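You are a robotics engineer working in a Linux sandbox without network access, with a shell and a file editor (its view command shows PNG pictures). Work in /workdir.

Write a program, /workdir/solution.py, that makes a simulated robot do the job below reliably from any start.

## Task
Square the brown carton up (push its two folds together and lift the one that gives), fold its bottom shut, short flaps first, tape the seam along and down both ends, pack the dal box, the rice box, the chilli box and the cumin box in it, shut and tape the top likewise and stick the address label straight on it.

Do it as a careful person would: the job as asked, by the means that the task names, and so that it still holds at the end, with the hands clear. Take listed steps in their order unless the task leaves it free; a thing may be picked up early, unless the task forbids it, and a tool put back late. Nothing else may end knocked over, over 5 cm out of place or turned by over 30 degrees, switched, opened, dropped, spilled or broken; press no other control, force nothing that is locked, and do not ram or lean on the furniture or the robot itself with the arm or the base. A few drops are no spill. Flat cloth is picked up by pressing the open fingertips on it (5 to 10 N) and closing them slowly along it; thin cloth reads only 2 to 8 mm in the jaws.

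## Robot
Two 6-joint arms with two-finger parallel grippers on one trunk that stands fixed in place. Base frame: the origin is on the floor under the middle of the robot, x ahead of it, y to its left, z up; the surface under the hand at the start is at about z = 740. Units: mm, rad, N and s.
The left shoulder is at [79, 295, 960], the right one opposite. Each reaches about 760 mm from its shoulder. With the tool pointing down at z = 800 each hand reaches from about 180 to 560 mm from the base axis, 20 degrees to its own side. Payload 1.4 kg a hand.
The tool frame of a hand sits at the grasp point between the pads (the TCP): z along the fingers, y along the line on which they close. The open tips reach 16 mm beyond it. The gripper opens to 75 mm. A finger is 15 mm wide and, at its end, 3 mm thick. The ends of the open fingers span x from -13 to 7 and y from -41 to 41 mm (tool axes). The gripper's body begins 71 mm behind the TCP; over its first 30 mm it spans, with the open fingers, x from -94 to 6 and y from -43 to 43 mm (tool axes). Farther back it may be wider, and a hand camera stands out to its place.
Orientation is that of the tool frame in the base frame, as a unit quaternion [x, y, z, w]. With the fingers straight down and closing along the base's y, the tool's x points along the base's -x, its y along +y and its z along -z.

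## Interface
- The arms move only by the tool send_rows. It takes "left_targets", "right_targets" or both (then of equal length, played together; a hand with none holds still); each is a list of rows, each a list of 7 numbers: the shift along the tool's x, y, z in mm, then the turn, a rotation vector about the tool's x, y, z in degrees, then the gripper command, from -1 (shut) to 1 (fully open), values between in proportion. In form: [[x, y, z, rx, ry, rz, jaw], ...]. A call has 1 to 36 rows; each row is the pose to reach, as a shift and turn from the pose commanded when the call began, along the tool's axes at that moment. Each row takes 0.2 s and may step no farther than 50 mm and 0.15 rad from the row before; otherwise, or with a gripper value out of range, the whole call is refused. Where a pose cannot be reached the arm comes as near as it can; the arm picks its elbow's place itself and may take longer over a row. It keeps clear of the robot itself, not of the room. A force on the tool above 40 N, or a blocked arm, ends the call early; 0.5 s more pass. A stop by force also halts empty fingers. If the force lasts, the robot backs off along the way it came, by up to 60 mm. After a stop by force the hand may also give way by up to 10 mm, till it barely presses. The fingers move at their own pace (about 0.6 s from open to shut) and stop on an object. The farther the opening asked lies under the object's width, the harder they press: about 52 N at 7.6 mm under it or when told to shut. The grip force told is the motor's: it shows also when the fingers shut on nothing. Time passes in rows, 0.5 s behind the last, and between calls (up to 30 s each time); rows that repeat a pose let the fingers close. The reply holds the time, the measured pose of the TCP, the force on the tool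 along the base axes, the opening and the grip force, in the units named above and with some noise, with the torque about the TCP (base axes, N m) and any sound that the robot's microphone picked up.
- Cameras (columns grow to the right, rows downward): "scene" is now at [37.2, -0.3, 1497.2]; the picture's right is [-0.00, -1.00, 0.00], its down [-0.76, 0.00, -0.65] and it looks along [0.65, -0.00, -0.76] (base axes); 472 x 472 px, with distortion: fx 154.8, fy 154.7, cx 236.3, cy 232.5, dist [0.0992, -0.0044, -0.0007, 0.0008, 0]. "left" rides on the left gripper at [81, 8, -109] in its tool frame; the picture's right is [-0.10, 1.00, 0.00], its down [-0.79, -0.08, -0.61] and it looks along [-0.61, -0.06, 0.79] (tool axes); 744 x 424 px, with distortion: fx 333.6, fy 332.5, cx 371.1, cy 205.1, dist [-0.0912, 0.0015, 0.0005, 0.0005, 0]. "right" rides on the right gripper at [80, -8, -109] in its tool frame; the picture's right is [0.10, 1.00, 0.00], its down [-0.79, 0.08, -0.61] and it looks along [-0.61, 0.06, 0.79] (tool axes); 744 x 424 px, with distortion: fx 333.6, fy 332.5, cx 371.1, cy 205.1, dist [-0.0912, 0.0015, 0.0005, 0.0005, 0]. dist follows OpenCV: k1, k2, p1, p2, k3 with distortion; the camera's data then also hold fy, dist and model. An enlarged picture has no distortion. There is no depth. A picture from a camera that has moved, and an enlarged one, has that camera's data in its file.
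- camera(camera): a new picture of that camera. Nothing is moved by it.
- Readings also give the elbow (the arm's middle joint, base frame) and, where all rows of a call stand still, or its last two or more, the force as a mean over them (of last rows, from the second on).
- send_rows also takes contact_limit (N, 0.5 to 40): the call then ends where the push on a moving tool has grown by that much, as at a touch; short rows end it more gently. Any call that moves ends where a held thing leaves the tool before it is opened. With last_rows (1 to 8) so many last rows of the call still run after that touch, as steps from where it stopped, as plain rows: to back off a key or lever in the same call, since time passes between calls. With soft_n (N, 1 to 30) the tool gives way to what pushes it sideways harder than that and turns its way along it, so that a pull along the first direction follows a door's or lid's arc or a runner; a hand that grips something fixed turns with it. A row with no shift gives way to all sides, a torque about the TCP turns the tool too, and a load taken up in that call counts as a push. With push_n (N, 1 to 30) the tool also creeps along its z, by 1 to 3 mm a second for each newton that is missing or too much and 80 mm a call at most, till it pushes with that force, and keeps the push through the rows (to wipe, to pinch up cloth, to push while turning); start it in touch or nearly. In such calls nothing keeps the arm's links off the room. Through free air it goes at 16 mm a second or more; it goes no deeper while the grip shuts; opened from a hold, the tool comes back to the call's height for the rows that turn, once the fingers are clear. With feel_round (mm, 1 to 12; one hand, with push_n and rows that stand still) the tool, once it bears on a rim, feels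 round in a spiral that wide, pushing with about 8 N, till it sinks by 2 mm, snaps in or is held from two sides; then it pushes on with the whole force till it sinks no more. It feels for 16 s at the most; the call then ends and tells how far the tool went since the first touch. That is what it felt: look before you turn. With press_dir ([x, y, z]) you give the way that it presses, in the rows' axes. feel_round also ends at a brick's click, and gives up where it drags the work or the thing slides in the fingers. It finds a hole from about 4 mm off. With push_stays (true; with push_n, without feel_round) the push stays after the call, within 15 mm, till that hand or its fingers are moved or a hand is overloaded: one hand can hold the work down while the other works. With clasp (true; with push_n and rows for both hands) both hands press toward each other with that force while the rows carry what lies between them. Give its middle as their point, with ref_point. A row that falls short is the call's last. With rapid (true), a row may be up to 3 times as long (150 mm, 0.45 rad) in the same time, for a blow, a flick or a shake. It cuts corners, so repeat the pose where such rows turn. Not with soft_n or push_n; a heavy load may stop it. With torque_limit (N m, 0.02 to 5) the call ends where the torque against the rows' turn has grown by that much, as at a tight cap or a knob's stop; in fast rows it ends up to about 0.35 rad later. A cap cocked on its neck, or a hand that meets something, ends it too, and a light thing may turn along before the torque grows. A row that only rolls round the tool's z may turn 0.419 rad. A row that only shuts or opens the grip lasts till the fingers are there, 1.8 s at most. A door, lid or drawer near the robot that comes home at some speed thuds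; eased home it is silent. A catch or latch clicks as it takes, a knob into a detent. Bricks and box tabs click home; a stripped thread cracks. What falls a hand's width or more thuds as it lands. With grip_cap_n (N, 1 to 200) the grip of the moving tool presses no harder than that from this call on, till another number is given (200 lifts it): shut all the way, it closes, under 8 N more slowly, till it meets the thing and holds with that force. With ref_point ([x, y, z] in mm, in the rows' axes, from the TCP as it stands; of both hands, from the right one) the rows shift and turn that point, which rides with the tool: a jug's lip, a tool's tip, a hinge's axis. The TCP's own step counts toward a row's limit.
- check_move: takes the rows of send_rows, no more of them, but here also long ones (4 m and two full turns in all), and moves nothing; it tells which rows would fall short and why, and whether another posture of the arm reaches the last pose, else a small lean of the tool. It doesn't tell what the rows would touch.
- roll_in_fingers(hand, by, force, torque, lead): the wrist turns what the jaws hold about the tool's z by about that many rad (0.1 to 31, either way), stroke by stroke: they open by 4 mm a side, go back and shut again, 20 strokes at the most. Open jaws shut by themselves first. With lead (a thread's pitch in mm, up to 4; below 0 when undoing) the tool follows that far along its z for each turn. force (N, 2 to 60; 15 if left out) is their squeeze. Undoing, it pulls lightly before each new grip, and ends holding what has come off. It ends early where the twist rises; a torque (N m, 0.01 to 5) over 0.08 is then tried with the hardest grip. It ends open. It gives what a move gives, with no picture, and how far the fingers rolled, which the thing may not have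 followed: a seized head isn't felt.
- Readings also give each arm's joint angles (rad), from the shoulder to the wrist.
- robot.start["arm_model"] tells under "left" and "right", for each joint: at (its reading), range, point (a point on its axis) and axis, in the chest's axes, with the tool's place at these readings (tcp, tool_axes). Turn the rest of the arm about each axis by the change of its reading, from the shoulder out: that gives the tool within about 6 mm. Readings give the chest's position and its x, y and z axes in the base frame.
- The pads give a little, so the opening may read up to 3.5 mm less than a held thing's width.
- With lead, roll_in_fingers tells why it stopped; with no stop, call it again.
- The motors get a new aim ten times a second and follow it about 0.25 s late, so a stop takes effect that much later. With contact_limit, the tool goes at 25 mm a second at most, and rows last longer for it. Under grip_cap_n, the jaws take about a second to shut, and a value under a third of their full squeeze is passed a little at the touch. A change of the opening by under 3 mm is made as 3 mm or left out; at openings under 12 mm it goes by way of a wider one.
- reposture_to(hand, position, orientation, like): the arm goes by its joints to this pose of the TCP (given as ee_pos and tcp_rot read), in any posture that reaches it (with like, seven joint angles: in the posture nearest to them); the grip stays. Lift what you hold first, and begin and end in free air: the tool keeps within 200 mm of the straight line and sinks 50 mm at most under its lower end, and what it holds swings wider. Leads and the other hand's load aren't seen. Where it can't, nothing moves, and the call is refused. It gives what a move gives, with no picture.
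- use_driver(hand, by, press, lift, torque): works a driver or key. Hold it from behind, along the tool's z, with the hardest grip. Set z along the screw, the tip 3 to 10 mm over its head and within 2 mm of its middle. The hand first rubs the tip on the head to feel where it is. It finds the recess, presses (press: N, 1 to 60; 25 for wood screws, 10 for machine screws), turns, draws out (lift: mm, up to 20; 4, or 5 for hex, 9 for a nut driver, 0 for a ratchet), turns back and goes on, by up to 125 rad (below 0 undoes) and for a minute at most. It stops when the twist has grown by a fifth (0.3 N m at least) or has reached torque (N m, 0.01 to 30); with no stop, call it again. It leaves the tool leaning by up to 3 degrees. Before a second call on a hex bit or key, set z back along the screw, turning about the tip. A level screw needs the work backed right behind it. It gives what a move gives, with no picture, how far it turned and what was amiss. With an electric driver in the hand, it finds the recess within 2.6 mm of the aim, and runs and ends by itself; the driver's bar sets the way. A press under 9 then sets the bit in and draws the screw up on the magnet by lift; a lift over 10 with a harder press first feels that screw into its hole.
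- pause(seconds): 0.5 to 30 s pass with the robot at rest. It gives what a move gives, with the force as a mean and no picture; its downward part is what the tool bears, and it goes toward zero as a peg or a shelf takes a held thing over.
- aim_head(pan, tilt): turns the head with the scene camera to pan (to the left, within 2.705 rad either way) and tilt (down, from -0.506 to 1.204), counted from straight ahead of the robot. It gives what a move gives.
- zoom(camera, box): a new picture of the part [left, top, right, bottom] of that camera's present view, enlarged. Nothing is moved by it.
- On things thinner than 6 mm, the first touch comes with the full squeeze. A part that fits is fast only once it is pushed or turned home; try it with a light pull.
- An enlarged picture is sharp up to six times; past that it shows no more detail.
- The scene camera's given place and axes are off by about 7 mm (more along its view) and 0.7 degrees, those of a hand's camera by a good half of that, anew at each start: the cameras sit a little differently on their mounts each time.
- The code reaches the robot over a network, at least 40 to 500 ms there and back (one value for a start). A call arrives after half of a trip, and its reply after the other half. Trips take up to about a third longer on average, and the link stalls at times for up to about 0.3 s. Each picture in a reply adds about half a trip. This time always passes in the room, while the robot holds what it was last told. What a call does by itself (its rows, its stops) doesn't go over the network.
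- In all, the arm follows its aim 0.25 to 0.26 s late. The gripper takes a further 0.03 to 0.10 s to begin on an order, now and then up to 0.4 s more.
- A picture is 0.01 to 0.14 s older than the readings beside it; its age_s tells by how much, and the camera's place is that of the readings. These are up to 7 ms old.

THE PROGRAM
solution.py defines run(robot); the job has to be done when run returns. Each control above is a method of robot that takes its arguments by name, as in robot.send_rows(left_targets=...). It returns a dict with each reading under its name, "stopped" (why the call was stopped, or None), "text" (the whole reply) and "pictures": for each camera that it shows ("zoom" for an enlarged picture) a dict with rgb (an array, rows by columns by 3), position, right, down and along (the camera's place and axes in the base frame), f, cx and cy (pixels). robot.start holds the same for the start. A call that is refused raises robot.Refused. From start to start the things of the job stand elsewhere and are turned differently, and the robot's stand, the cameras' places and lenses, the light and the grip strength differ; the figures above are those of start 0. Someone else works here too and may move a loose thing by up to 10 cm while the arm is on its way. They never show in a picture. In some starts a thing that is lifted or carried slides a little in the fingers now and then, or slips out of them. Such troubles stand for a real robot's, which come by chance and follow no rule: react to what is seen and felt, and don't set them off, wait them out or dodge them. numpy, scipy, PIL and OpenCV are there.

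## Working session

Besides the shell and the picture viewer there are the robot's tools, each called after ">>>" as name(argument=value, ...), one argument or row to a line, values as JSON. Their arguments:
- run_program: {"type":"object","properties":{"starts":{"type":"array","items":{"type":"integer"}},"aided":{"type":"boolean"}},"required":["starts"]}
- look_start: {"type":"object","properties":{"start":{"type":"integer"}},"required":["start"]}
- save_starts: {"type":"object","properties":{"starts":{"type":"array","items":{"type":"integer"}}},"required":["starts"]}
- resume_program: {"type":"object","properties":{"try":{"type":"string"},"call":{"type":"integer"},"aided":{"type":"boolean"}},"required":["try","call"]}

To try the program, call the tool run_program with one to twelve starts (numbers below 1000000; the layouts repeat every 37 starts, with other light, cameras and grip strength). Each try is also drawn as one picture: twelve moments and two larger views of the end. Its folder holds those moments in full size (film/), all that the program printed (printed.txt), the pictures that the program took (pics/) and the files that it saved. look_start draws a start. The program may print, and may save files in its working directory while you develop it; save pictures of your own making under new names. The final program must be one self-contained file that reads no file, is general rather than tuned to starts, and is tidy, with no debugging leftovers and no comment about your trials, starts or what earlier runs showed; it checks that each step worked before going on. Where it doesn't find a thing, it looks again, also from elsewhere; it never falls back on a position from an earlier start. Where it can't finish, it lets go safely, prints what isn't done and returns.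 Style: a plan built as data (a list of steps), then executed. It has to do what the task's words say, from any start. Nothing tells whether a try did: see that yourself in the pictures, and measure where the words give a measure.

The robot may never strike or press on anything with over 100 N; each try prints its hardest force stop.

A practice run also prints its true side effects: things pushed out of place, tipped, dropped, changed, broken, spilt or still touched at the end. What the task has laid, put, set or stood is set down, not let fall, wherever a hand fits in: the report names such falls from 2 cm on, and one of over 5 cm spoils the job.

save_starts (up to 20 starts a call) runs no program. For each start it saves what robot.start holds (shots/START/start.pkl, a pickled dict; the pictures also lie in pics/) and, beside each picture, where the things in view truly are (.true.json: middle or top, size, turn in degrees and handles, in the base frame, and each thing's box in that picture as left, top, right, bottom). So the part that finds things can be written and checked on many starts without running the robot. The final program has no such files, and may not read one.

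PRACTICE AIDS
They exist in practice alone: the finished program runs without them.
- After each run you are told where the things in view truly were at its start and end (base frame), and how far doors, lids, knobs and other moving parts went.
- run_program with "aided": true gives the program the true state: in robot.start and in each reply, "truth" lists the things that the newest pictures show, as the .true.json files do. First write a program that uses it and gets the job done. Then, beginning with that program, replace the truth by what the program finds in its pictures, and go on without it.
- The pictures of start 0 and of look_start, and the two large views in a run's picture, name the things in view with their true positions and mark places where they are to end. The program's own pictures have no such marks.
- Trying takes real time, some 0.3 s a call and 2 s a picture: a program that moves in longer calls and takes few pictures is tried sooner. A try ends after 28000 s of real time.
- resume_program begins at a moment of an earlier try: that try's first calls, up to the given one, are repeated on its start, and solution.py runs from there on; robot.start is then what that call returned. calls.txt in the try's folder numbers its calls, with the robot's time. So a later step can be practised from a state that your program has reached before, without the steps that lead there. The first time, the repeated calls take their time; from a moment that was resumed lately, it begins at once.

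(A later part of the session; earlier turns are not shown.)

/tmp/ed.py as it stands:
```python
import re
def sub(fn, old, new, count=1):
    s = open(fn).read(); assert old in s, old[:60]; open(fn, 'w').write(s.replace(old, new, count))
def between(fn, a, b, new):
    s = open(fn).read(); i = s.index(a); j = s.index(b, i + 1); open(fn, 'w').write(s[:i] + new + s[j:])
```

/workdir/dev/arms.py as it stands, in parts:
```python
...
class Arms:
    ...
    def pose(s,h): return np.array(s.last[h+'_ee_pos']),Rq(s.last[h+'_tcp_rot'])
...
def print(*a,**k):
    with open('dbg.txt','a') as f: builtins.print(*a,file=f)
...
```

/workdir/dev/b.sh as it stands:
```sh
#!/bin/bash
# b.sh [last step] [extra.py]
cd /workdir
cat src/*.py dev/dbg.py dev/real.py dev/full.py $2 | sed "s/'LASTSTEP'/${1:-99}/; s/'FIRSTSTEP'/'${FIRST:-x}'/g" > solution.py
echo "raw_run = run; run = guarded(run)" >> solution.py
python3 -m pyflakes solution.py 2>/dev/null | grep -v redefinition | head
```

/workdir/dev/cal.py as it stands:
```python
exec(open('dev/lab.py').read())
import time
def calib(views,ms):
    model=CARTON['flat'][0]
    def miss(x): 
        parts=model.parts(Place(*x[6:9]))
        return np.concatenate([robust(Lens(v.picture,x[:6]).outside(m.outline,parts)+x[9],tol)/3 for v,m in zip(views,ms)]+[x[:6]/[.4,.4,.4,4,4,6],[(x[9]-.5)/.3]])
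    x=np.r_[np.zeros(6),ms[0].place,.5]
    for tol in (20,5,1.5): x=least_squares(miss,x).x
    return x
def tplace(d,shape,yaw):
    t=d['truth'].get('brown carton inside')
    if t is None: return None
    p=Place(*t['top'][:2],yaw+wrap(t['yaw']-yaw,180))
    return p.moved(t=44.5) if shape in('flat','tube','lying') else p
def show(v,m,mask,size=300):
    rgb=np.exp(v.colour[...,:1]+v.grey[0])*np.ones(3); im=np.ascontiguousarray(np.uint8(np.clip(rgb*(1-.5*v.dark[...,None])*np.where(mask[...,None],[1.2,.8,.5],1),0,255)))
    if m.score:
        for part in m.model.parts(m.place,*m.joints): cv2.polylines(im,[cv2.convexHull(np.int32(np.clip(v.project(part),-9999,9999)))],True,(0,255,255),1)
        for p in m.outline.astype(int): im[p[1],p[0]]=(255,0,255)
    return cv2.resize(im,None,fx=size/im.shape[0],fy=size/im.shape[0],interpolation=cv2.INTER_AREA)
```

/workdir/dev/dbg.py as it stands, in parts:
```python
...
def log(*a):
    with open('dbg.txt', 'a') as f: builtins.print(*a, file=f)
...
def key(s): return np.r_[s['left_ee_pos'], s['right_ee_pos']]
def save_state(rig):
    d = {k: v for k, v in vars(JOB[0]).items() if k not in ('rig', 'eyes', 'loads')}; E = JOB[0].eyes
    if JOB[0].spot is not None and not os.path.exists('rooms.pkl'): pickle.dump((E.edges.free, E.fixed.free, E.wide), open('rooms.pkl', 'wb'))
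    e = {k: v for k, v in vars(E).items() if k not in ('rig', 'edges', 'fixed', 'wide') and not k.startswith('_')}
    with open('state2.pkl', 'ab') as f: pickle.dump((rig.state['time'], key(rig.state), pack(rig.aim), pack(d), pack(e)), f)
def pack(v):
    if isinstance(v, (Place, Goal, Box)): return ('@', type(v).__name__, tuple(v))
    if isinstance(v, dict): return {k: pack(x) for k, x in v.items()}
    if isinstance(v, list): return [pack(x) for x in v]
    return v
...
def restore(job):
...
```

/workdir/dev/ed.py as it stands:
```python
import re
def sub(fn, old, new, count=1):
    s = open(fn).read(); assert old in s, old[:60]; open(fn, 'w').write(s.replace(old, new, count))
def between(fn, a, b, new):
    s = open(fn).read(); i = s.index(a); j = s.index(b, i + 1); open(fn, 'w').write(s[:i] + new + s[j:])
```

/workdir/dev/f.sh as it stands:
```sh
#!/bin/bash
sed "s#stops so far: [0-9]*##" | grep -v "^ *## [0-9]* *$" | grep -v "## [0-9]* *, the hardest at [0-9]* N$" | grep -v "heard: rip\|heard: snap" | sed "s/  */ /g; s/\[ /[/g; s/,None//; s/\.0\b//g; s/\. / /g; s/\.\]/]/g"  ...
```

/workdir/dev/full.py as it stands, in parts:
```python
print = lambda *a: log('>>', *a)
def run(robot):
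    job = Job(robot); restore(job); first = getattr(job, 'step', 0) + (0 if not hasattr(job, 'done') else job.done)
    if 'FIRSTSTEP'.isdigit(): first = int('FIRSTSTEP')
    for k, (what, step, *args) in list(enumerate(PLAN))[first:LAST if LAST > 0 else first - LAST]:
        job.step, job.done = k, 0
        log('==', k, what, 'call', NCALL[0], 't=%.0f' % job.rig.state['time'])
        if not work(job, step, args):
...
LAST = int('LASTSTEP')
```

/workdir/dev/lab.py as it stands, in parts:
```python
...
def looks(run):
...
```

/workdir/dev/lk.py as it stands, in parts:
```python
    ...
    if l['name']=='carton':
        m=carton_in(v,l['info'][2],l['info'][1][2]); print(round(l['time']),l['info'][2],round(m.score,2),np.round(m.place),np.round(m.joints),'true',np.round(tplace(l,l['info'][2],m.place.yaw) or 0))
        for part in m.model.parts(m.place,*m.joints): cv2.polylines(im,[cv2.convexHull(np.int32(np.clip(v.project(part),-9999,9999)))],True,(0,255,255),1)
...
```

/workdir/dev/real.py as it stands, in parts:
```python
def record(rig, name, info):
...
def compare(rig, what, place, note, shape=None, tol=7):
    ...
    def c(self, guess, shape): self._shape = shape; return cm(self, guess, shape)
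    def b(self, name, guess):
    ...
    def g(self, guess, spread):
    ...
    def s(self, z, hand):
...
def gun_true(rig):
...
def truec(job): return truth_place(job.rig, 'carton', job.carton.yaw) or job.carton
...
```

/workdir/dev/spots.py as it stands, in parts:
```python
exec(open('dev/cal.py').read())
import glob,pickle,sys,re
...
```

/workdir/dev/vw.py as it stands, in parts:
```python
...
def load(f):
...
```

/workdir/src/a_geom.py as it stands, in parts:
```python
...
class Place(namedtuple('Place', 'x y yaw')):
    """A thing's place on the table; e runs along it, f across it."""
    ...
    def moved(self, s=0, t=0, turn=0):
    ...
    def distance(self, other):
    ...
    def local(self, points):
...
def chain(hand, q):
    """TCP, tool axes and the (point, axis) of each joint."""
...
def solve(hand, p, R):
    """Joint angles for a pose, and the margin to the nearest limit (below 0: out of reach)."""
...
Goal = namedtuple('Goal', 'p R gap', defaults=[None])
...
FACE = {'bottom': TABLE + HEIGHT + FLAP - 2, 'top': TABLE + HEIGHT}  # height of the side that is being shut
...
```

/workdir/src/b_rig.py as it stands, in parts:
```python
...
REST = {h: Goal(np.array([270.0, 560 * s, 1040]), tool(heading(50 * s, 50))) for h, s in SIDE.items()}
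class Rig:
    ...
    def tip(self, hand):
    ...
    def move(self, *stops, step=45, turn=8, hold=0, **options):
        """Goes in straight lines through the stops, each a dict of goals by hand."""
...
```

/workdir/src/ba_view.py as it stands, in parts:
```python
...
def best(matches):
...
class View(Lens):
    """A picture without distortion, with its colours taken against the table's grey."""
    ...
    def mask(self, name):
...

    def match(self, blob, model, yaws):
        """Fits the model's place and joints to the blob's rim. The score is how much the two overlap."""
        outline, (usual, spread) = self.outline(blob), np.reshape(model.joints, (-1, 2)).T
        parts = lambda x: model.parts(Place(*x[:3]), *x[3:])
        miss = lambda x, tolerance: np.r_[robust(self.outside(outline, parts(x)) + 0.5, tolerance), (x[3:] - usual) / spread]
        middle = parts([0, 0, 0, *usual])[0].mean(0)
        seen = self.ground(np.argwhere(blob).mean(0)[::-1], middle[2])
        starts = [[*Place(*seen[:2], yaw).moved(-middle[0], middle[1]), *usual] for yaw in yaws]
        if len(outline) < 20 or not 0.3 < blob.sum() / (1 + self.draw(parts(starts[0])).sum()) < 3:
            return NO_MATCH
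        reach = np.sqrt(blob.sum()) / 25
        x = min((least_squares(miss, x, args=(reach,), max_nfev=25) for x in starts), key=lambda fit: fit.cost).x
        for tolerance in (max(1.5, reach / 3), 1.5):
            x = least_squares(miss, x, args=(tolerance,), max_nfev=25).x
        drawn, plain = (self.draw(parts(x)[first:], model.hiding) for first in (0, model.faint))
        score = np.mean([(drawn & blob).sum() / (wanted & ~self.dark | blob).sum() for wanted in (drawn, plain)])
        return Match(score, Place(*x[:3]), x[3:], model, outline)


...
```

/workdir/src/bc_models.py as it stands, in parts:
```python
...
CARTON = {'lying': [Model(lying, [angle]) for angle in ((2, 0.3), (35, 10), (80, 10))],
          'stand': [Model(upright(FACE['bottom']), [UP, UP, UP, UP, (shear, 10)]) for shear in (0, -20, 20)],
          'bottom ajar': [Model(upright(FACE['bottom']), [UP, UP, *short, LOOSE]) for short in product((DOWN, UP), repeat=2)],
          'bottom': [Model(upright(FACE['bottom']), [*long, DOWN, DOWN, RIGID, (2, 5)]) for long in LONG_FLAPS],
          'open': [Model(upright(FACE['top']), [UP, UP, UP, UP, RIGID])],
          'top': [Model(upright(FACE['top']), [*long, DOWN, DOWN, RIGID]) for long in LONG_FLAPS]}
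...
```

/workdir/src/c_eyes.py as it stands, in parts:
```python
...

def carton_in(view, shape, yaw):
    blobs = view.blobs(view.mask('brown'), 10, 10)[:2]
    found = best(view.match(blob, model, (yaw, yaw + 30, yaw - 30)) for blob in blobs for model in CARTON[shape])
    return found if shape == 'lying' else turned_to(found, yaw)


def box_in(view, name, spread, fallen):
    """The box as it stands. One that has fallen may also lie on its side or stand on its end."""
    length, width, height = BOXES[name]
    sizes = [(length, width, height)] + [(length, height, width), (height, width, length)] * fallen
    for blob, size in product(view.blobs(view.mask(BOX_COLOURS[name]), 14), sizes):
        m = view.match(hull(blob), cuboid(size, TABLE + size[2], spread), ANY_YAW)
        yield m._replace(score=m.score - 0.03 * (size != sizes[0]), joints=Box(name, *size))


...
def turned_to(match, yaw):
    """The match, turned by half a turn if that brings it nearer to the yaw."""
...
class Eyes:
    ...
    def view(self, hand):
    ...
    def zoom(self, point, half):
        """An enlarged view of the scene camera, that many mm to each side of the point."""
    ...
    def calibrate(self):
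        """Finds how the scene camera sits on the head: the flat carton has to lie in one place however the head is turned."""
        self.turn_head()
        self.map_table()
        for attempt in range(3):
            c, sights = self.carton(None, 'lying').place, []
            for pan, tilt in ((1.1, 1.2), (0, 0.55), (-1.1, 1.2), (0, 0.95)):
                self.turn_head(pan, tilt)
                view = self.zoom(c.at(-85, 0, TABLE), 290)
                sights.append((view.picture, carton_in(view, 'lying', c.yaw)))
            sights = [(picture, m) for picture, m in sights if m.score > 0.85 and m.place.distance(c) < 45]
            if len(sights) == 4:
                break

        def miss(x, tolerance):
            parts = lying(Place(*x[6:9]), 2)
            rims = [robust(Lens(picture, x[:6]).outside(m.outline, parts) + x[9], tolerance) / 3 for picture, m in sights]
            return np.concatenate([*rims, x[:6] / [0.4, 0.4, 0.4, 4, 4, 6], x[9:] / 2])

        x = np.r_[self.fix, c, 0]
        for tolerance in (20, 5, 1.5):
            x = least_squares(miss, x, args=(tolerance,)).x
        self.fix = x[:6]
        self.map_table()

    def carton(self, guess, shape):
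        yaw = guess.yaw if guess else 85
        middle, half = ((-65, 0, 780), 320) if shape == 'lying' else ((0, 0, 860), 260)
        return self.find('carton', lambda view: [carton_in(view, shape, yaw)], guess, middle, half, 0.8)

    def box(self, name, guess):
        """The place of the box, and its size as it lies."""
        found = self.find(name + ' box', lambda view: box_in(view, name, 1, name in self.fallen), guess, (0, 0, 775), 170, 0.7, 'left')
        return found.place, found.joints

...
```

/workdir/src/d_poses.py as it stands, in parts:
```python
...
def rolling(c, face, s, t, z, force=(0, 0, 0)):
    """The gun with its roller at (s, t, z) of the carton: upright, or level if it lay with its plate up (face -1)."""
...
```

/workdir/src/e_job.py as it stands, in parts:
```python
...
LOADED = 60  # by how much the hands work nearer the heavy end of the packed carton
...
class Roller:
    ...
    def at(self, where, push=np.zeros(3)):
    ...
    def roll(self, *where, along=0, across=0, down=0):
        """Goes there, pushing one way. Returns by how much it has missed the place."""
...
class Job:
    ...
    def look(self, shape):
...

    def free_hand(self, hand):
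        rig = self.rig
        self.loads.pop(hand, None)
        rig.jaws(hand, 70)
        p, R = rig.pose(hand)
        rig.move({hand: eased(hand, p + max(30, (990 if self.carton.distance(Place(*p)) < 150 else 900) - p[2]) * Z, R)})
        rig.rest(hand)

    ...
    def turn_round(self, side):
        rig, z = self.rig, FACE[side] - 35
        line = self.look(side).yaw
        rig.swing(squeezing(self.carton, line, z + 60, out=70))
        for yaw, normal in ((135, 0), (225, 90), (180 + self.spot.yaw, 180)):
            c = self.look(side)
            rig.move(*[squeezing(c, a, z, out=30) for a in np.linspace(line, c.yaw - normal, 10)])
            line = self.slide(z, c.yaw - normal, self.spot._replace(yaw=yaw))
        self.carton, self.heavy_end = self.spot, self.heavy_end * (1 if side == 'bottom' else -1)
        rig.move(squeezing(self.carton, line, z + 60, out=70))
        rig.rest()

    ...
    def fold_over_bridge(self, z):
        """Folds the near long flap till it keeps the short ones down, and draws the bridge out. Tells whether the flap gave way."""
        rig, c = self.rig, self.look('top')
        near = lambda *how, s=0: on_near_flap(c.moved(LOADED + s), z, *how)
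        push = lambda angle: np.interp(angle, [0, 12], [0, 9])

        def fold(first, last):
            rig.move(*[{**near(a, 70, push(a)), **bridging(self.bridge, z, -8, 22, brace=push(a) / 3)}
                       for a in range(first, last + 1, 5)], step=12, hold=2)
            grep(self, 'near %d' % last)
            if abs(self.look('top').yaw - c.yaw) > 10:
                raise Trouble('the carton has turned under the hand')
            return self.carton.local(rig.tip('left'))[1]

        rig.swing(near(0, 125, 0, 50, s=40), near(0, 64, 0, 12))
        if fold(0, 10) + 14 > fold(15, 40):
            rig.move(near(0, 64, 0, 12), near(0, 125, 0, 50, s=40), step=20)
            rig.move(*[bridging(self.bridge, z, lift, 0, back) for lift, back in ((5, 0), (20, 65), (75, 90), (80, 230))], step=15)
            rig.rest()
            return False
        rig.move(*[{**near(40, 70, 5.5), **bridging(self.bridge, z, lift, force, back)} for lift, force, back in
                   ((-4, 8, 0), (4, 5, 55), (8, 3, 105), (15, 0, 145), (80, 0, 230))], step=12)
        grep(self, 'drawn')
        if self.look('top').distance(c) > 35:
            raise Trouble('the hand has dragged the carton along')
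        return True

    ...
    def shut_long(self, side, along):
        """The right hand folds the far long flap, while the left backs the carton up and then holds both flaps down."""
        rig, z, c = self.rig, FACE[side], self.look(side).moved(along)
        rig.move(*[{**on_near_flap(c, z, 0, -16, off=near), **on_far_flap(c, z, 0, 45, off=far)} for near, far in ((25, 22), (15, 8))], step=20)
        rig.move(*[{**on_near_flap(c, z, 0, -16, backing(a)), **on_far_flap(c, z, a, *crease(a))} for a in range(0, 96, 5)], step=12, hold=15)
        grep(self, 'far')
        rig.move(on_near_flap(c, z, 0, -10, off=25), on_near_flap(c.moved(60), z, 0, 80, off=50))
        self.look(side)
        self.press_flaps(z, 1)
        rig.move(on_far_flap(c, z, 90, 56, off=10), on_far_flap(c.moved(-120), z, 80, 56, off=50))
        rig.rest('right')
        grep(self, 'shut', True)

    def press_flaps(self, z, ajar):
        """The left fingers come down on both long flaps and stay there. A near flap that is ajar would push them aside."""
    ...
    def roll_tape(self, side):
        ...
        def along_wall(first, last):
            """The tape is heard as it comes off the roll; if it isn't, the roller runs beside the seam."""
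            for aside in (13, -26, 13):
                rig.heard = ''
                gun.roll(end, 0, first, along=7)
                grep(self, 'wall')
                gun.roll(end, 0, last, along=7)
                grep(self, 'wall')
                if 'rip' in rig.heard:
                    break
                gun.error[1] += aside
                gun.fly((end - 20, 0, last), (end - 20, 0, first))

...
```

```bash
cd /workdir; cat runs/102_start8/dbg.txt | W=110 dev/f.sh; ls runs/102_start8/pics | grep png | tr '\n' ' '
```

```text
cwd /workdir/runs/102_start8
restored 815.3 815.3
1 e [7 -37 -67] F [1 -7 -6] true [-133 -6] 869 
2 e [8 -36 -69] F [1 -7 -6] true [-132 -5] 872 
3 e [8 -36 -72] F [1 -7 -5] true [-134 -8] 875 
4 e [8 -35 -72] F [0 -7 -6] true [-131 -9] 879 
5 e [8 -35 -73] F [-0 -6 -6] true [-133 -8] 883 
6 e [8 -35 -73] F [1 -6 -6] true [-133 -8] 888 
STOP pic 13 goal {'r': [403, -71, 1193]} t=825 l tip[412 71 938] e[0 0 0] F[0 -1 0] g70 | r tip[424 -114 1090]
 roller true [-143 -27] 870 err [13 -12 -22]
a move ended early: stopped in row 2 (right hand): the arm was blocked; the commanded pose
399_right.png 400_left.png 401_zoom.png 404_zoom.png 407_zoom.png 410_zoom.png 411_scene.png 
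```

```bash
cd /workdir; ls runs/102_start8/film | tr '\n' ' '; python3 - <<'E'
import cv2
a=cv2.imread('runs/102_start8/film.png'); print(a.shape)
h=a.shape[0]; b=a[int(h*0.55):]; cv2.imwrite('v/a.png',cv2.resize(b,None,fx=1100/b.shape[1],fy=1100/b.shape[1],interpolation=cv2.INTER_AREA))
E
```

```text
00_748s.png 01_748s.png 02_787s.png 03_787s.png 04_787s.png 05_787s.png 06_826s.png 07_826s.png 08_826s.png 09_826s.png 10_826s.png 11_826s.png (1000, 1280, 3)
```

View /workdir/v/a.png

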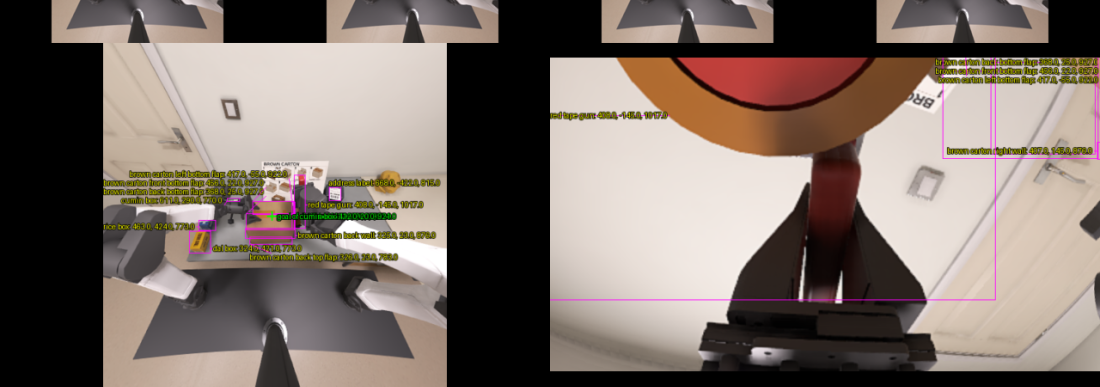

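```bash
cd /workdir; sed -n 37,55p dev/dbg.py | cut -c1-230; cat > /tmp/t5.py <<'E'
exec(open('dev/cal.py').read())
import pickle,re
src=open('dev/dbg.py').read()
exec(src[src.index('def pack('):src.index('def save_state')])
def states(fn):
    with open(fn,'rb') as f:
        while True:
            try: yield pickle.load(f)
            except EOFError: return
E
echo
```

```text
Rig.send, Rig.call = send, call
JOB = [None]; NCALL = [0]
def key(s): return np.r_[s['left_ee_pos'], s['right_ee_pos']]
def save_state(rig):
    d = {k: v for k, v in vars(JOB[0]).items() if k not in ('rig', 'eyes', 'loads')}; E = JOB[0].eyes
    if JOB[0].spot is not None and not os.path.exists('rooms.pkl'): pickle.dump((E.edges.free, E.fixed.free, E.wide), open('rooms.pkl', 'wb'))
    e = {k: v for k, v in vars(E).items() if k not in ('rig', 'edges', 'fixed', 'wide') and not k.startswith('_')}
    with open('state2.pkl', 'ab') as f: pickle.dump((rig.state['time'], key(rig.state), pack(rig.aim), pack(d), pack(e)), f)
def pack(v):
    if isinstance(v, (Place, Goal, Box)): return ('@', type(v).__name__, tuple(v))
    if isinstance(v, dict): return {k: pack(x) for k, x in v.items()}
    if isinstance(v, list): return [pack(x) for x in v]
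    return v
def unpack(v):
    if isinstance(v, tuple) and len(v) == 3 and isinstance(v[0], str) and v[0] == '@': return globals()[v[1]](*v[2])
    if isinstance(v, dict): return {k: unpack(x) for k, x in v.items()}
    if isinstance(v, list): return [unpack(x) for x in v]
    return v
def states(fn):
```

```bash
cd /workdir; cat > dev/x1.py <<'E'
def run(robot):
    job = Job(robot); restore(job); rig = job.rig; c = job.carton
    g0 = rig.aim['right']; top = FACE['bottom']
    qq = lambda F: solve('right', *rolling(c, 1, -134, 0, top - 30, F * c.e)['right'][:2])[0]
    g0 = Goal(*chain('right', solve('right', g0.p, g0.R)[0] + qq(5) - qq(7))[:2], g0.gap)
    for k in range(0, 9):
        try: rig.move({'right': g0._replace(p=g0.p + 8 * k * Z)}, hold=1)
        except Trouble as e: log(str(e)[:90]); break
        p, R = rig.pose('right'); g = gun_true(rig); s = rig.state; a = rig.aim['right']
        log(k, 'e', (p - a.p).round(), 'dq', (solve('right', p, R)[0] - solve('right', a.p, a.R)[0]).round(), 'q', solve('right', p, R)[0].round(), 'true', truec(job).local(g[0]).round(), round(g[0][2]), s['right_elbow'])
E
dev/b.sh -1 dev/x1.py
```

```text
(no output)
```

>>> resume_program(
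  try="101_start8",
  call=345,
  aided=true,
)

```text
start 8: the program ran to its end; ended at 826 s after 10 calls; force stops 0; side effects: kit carton back bottom is still touched; kit carton front bottom is still touched; kit gun is still touched; picture: runs/103_start8/film.png
truly, at the start (base frame, mm): dal box middle [301.0, 288.0, 773.0], turned 130.0 degrees; brown carton inside top [387.0, -68.0, 828.0], turned -110.0 degrees; rice box middle [463.0, 294.0, 773.0], turned 166.0 degrees; chilli box middle [427.0, 196.0, 770.0], turned -178.0 degrees; cumin box middle [611.0, 290.0, 770.0], turned 94.0 degrees; address label middle [668.0, -422.0, 815.0], turned -106.0 degrees; brown carton front bottom flap middle [340.0, -51.0, 742.0], turned to 0.0 degrees (shut 90.0, open 0.0); brown carton left bottom flap middle [356.0, -20.0, 749.0], turned to 0.0 degrees (shut 90.0, open 0.0); brown carton back bottom flap middle [283.0, -211.0, 752.0], turned to 0.0 degrees (shut 90.0, open 0.0); brown carton left wall middle [441.0, -50.0, 749.0], turned to 2.0 degrees (shut 90.0, open 0.0); brown carton back wall middle [372.0, -243.0, 752.0], turned to 178.0 degrees (shut 90.0, open 0.0); brown carton left top flap middle [525.0, -80.0, 749.0], turned to 0.0 degrees (shut 90.0, open 0.0); brown carton front top flap middle [517.0, -115.0, 742.0], turned to 0.0 degrees (shut 90.0, open 0.0); brown carton back top flap middle [460.0, -275.0, 752.0], turned to 0.0 degrees (shut 90.0, open 0.0)
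truly, at the end (base frame, mm): brown carton middle [499.0, 24.0, 876.0], turned 93.0 degrees; dal box middle [324.0, 421.0, 773.0], turned -179.0 degrees; brown carton inside top [412.0, 20.0, 921.0], turned 93.0 degrees; rice box middle [463.0, 424.0, 773.0], turned -180.0 degrees; cumin box middle [611.0, 290.0, 770.0], turned 95.0 degrees; address label middle [668.0, -422.0, 815.0], turned -106.0 degrees; brown carton right bottom flap middle [407.0, 102.0, 921.0], turned to 92.9 degrees (shut 90.0, open 0.0); brown carton back bottom flap middle [369.0, 25.0, 927.0], turned to 90.3 degrees (shut 90.0, open 0.0); brown carton right wall middle [407.0, 145.0, 876.0], turned to 87.8 degrees (shut 90.0, open 0.0); red tape gun middle [417.0, -140.0, 1070.0], turned -101.0 degrees; brown carton front bottom flap middle [456.0, 22.0, 927.0], turned to 90.3 degrees (shut 90.0, open 0.0); brown carton back wall middle [325.0, 23.0, 876.0], turned to 92.3 degrees (shut 90.0, open 0.0); brown carton left bottom flap middle [417.0, -55.0, 922.0], turned to 91.2 degrees (shut 90.0, open 0.0); brown carton back top flap middle [326.0, 23.0, 783.0], turned to 1.3 degrees (shut 90.0, open 0.0); leaflet middle [708.0, -125.0, 873.0], turned -89.0 degrees
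truly, parts that move: brown carton front bottom flap turns from 90 (shut) to 0 (open) degrees: 0 at the start, 0 to 90.3 on the way, 90.3 at the end; brown carton left bottom flap turns from 90 (shut) to 0 (open) degrees: 0 at the start, 0 to 91.2 on the way, 91.2 at the end; brown carton back bottom flap turns from 90 (shut) to 0 (open) degrees: 0 at the start, 0 to 90.3 on the way, 90.3 at the end; brown carton left wall turns from 90 (shut) to 0 (open) degrees: 2 at the start, 2 to 2 on the way, 2 at the end; brown carton back wall turns from 90 (shut) to 0 (open) degrees: 178 at the start, 92.2 to 178 on the way, 92.3 at the end; brown carton left top flap turns from 90 (shut) to 0 (open) degrees: 0 at the start, 0 to 0 on the way, 0 at the end; brown carton front top flap turns from 90 (shut) to 0 (open) degrees: 0 at the start, 0 to 0 on the way, 0 at the end; brown carton back top flap turns from 90 (shut) to 0 (open) degrees: 0 at the start, 0 to 1.4 on the way, 1.3 at the end
```

```bash
cd /workdir; cat runs/103_start8/dbg.txt | W=150 dev/f.sh | tail -n +3
```

```text
0 e [3 -28 -54] dq [-1 1 2 10 5 -6] q [45 -16 137 -31 133 -2] true [-133 -6] 868 [21, -339.1, 1212.9]
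1 e [3 -27 -61] dq [-1 1 3 9 4 -6] q [45 -16 137 -30 132 -2] true [-132 -6] 870 [21.9, -339, 1213]
2 e [4 -26 -62] dq [-1 2 3 9 4 -6] q [45 -17 135 -28 132 -2] true [-134 -9] 876 [21.1, -339.2, 1213.1]
3 e [4 -26 -62] dq [-1 1 3 9 4 -6] q [45 -17 134 -26 132 -2] true [-134 -9] 884 [19, -341, 1212.1]
4 e [4 -26 -62] dq [-1 1 3 9 4 -6] q [45 -17 132 -24 132 -2] true [-131 -9] 892 [18.8, -342, 1212.1]
5 e [5 -25 -64] dq [-1 2 3 9 5 -6] q [45 -17 130 -22 133 -2] true [-133 -8] 899 [17.9, -341.9, 1212.1]
6 e [5 -25 -63] dq [-1 1 3 9 4 -6] q [45 -18 129 -20 132 -2] true [-133 -8] 908 [17.1, -343, 1211.2]
7 e [6 -25 -62] dq [-1 1 3 9 4 -6] q [45 -18 127 -18 132 -2] true [-134 -7] 916 [17.1, -343, 1211.2]
8 e [6 -24 -63] dq [-1 1 3 9 4 -6] q [45 -18 125 -16 132 -2] true [-132 -7] 923 [18.1, -343, 1211]
```

```bash
cd /workdir; cat > /tmp/e5.py <<'E'
exec(open('dev/ed.py').read())
sub('src/e_job.py',"gun.roll(end, 0, first, along=7)","gun.roll(end, 0, first, along=5)")
sub('src/e_job.py',"gun.roll(end, 0, last, along=7)","gun.roll(end, 0, last, along=5)")
sub('src/ba_view.py',"def match(self, blob, model, yaws):","def match(self, blob, model, yaws, guess=None):")
sub('src/ba_view.py',"        reach = np.sqrt(blob.sum()) / 25\n","        reach, starts = np.sqrt(blob.sum()) / 25, starts + ([[*guess, *usual]] if guess else [])\n")
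sub('src/c_eyes.py',"""def carton_in(view, shape, yaw):
    blobs = view.blobs(view.mask('brown'), 10, 10)[:2]
    found = best(view.match(blob, model, (yaw, yaw + 30, yaw - 30)) for""","""def carton_in(view, shape, guess):
    blobs, yaw = view.blobs(view.mask('brown'), 10, 10)[:2], guess.yaw if guess else 85
    found = best(view.match(blob, model, (yaw, yaw + 30, yaw - 30), guess) for""")
sub('src/c_eyes.py',"carton_in(view, 'lying', c.yaw)","carton_in(view, 'lying', c)")
sub('src/c_eyes.py',"        yaw = guess.yaw if guess else 85\n","")
sub('src/c_eyes.py',"carton_in(view, shape, yaw)]","carton_in(view, shape, guess)]")
sub('dev/lk.py',"l['info'][1][2])","Place(*l['info'][1]))")
E
python3 /tmp/e5.py; python3 dev/lk.py 100_start25 carton 465 490; python3 - <<'E'
exec(open('/workdir/dev/cal.py').read())
l=min([l for l in looks('100_start25') if l['name']=='carton'],key=lambda l:abs(l['time']-465)); v=View(l['pic'],l['fix'],l['grey']); g=Place(*l['info'][1])
b=v.blobs(v.mask('brown'),10,10)[:2]; print([x.sum() for x in b])
for m in CARTON['bottom']:
    t=time.time(); r=v.match(b[0],m,(g.yaw,g.yaw+30,g.yaw-30),g); print(m.joints[:2],round(r.score,2),r.place and np.round(r.place),r.score and np.round(r.joints),round(time.time()-t,2))
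E
```

```text
464 bottom 0.83 [457.  29.  99.] [65.  4. 89. 89. -1.  0.] true [457.  28.  99.]
488 bottom 0.89 [546.  31.  84.] [55. 89. 89. 89. -1.  4.] true [549.  32.  85.]
[np.int64(57342), np.int64(1203)]
[(89, 0.3), (89, 0.3)] 0.81 [542.  37.  98.] [ 89.  89.  89.  89.   0. -30.] 0.64
[(55, 8), (89, 0.3)] 0.71 [486.  30.  97.] [ 52.  89.  89.  89.   0. -18.] 0.51
[(55, 8), (55, 8)] 0.78 [543.  39.  98.] [56. 49. 89. 89. -0. 15.] 0.58
[(55, 8), (0, 2)] 0.83 [457.  29.  99.] [65.  4. 89. 89. -1.  0.] 0.45
[(0, 2), (55, 8)] 0.78 [543.  39.  98.] [ 2. 49. 89. 89. -0. 15.] 0.55
[(0, 2), (0, 2)] 0.82 [457.  28.  99.] [ 0.  4. 89. 89. -1.  1.] 0.37
```

```bash
cd /workdir; sed -n 1,14p src/ba_view.py; sed -n 61,112p src/ba_view.py; python3 - <<'E'
exec(open('/workdir/dev/cal.py').read())
l=min([l for l in looks('100_start25') if l['name']=='carton'],key=lambda l:abs(l['time']-465)); v=View(l['pic'],l['fix'],l['grey']); g=Place(*l['info'][1])
m=carton_in(v,'bottom',g); cv2.imwrite('v/a.png',cv2.cvtColor(show(v,m,v.mask('brown'),330),cv2.COLOR_RGB2BGR))
print(v.colour[400,100].round(2),v.colour[350,230].round(2),v.colour[440,330].round(2),v.colour[420,440].round(2))
E
```

```text
# ---------------------------------------------------------------- pictures

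CELL = 5.0
GRID = np.stack(np.meshgrid(np.arange(100, 1000, CELL), np.arange(-900, 900, CELL), [TABLE], indexing='ij'), -1)[:, :, 0]
COLOURS = {'brown': (3, 11, 0.38), 'orange': (6, 8, 0.85), 'yellow': (26, 13, 0.55),  # hue, its latitude, least saturation
           'red': (-28, 17, 0.5), 'blue': (186, 28, 0.33), 'green': (102, 32, 0.2)}


def tint(rgb):
    """Log brightness, redness against blue and greenness; only the first changes in a shadow."""
    r, g, b = np.moveaxis(np.log(np.float32(rgb) + 4), -1, 0)
    return np.stack([(r + g + b) / 3, r - b, g - (r + b) / 2], -1)
class View(Lens):
    """A picture without distortion, with its colours taken against the table's grey."""

    def __init__(self, picture, fix=np.zeros(6), grey=None):
        super().__init__(picture, fix)
        self.picture, rgb = picture, np.ascontiguousarray(picture['rgb'])
        if 'dist' in picture:
            matrix = np.array([[self.f, 0, picture['cx']], [0, self.f, picture['cy']], [0, 0, 1]])
            rgb = cv2.undistort(rgb, matrix, np.array(picture['dist'], float))
        colour = tint(cv2.GaussianBlur(rgb, (0, 0), 0.8))
        self.grey = self.usual(colour) if grey is None else grey
        self.colour = colour - self.grey
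        self.light, self.saturation = self.colour[..., 0], np.hypot(self.colour[..., 1], self.colour[..., 2])
        self.dark = (self.light < -0.75) & (self.saturation < 0.25)

    @staticmethod
    def usual(colour):
        colour = colour.reshape(-1, 3)
        return np.median(colour[(np.hypot(colour[:, 1], colour[:, 2]) < 0.3) & (colour[:, 0] > 4.3)], 0)

    def mask(self, name):
        if name == 'white':
            return (self.light > 0.2) & (self.saturation < 0.25)
        hue, latitude, least = COLOURS[name]
        return (self.saturation > least) & (abs(wrap(bearing(self.colour.T[1:]).T - hue)) < latitude)

    def sample(self, image, points):
        """What an image that is in register with the picture shows at a grid of points."""
        return cv2.remap(np.float32(image), np.float32(self.project(points)), None, cv2.INTER_LINEAR)

    def draw(self, parts, hiding=0):
        image = np.zeros(self.dark.shape, np.uint8)
        for k, part in enumerate(parts):
            corners = np.int32(np.clip(self.project(part), -9999, 9999) * 8)
            cv2.fillConvexPoly(image, cv2.convexHull(corners), int(k < len(parts) - hiding), shift=3)
        return image > 0

    def blobs(self, mask, join, thin=0):
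        """The larger patches of a mask, filled in, with gaps of up to join mm closed and without parts as thin as that."""
        def disc(mm):
            return cv2.getStructuringElement(cv2.MORPH_ELLIPSE, (1 + 2 * max(1, round(mm * self.f / 2.4 / (self.position[2] - TABLE))),) * 2)

        mask = cv2.morphologyEx(np.uint8(mask), cv2.MORPH_OPEN, disc(thin))
        labels, _ = ndimage.label(ndimage.binary_fill_holes(cv2.morphologyEx(mask, cv2.MORPH_CLOSE, disc(join))))
        areas = np.bincount(labels.ravel())[1:]
        return [labels == 1 + k for k in np.argsort(-areas)[:8] if areas[k] > 60]

    def outline(self, blob):
        """Points on the rim of a blob, but not where the picture ends or the robot hides it."""
        unsure = ndimage.binary_dilation(ndimage.binary_opening(self.dark, iterations=4), iterations=4, border_value=1)
        pixels = np.argwhere(blob & ~ndimage.binary_erosion(blob) & ~unsure)[:, ::-1]
        return pixels[::1 + len(pixels) // 400].astype(float)
[-0.46  0.02 -0.03] [-0.98 -0.03 -0.04] [-0.03 -0.   -0.  ] [-0.12  0.   -0.01]
```

View /workdir/v/a.png

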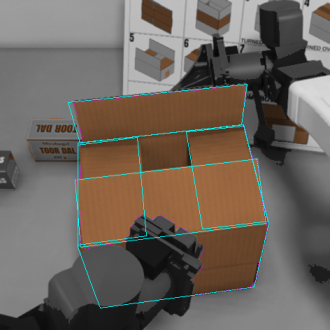

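```bash
cd /workdir; cat > /tmp/e6.py <<'E'
exec(open('dev/ed.py').read())
J='src/e_job.py'
between('src/c_eyes.py',"def carton_in(","def box_in(",'''def carton_in(view, shape, guess, doubt=0):
    """The best fit, less the doubt for each mm from the guess."""
    blobs, yaw = view.blobs(view.mask('brown'), 10, 10)[:2], guess.yaw if guess else 85
    fits = (view.match(blob, model, (yaw, yaw + 30, yaw - 30), guess) for blob in blobs for model in CARTON[shape])
    found = best(m._replace(score=m.score - doubt * m.place.distance(guess)) if doubt and m.score else m for m in fits)
    return found if shape == 'lying' else turned_to(found, yaw)


''')
sub('src/c_eyes.py',"    def box(self, name, guess):",'''    def follow(self, guess, shape):
        """The place of the carton while the hands are at it. They hide much of it, but it can't have gone far."""
        found = carton_in(self.zoom(guess.at(z=860), 260), shape, guess, 0.001)
        return found.place if found.score > 0.68 else guess

    def box(self, name, guess):''')
sub(J,"    def free_hand(self, hand):","""    def follow(self, shape):
        self.carton = self.eyes.follow(self.carton, shape)
        return self.carton

    def free_hand(self, hand):""")
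sub(J,"rig, c = self.rig, self.look('top')\n        near","rig, c = self.rig, self.follow('top')\n        near")
sub(J,"if abs(self.look('top').yaw - c.yaw) > 10:","if abs(self.follow('top').yaw - c.yaw) > 10:")
sub(J,"if self.look('top').distance(c) > 35:","if self.follow('top').distance(c) > 35:")
sub(J,"self.look(side).moved(along)","self.follow(side).moved(along)")
sub(J,"        self.look(side)\n        self.press_flaps(z, 1)","        self.follow(side)\n        self.press_flaps(z, 1)")
sub(J,"return self.carton.local(rig.tip('left'))[1]","return c.local(rig.tip('left'))[1] - c.local(self.carton.at(LOADED - 28))[1]")
open('dev/real.py','a').write('''
_follow = Eyes.follow
def follow(self, guess, shape):
    p = _follow(self, guess, shape); record(self.rig, 'carton', ('scene', tuple(guess), shape)); compare(self.rig, 'carton', p, 'follow' + ' KEPT' * (p is guess), shape)
    if p is guess: log('   follow kept the guess')
    return p
Eyes.follow = follow
''')
E
python3 /tmp/e6.py; cat > /tmp/t6.py <<'E'
exec(open('/workdir/dev/cal.py').read())
n=0
for r in ('098_start29','098_start26','098_start36','100_start25'):
    for l in looks(r):
        if l['name']=='carton' and l['info'][2] in('top','bottom') and all(np.linalg.norm(l['poses'][h][0]-REST[h].p)>100 for h in ('left',)) and n<40:
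            n+=1; v=View(l['pic'],l['fix'],l['grey']); g=Place(*l['info'][1]); m=carton_in(v,l['info'][2],g,0.001); t=tplace(l,l['info'][2],g.yaw)
            e=np.r_[t.local(m.place.at()),m.place.yaw-t.yaw].round()
            if m.score<0.85 or abs(e).max()>5: print(r,round(l['time']),round(m.score,2),e,round(g.distance(t)))
print(n)
E
python3 /tmp/t6.py
```

```text
098_start29 582 0.92 [ 6.  1. -1.] 6
098_start29 600 0.93 [ 6.  1. -1.] 6
098_start29 809 0.85 [ 4.  2. -1.] 48
098_start29 962 0.84 [ 4. -2. -1.] 4
098_start29 1367 0.83 [3. 0. 1.] 1
098_start26 305 0.92 [-4.  6. -0.] 14
098_start26 646 0.91 [-4.  6. -0.] 4
098_start26 778 0.9 [-6.  4. -0.] 23
098_start26 1247 0.85 [ 0.  3. -1.] 4
098_start26 1265 0.84 [0. 2. 0.] 52Traceback (most recent call last):
  File "/tmp/t6.py", line 7, in <module>
    e=np.r_[t.local(m.place.at()),m.place.yaw-t.yaw].round()
            ^^^^^^^
AttributeError: 'NoneType' object has no attribute 'local'
```

```bash
cd /workdir; dev/b.sh
```

```text
(no output)
```

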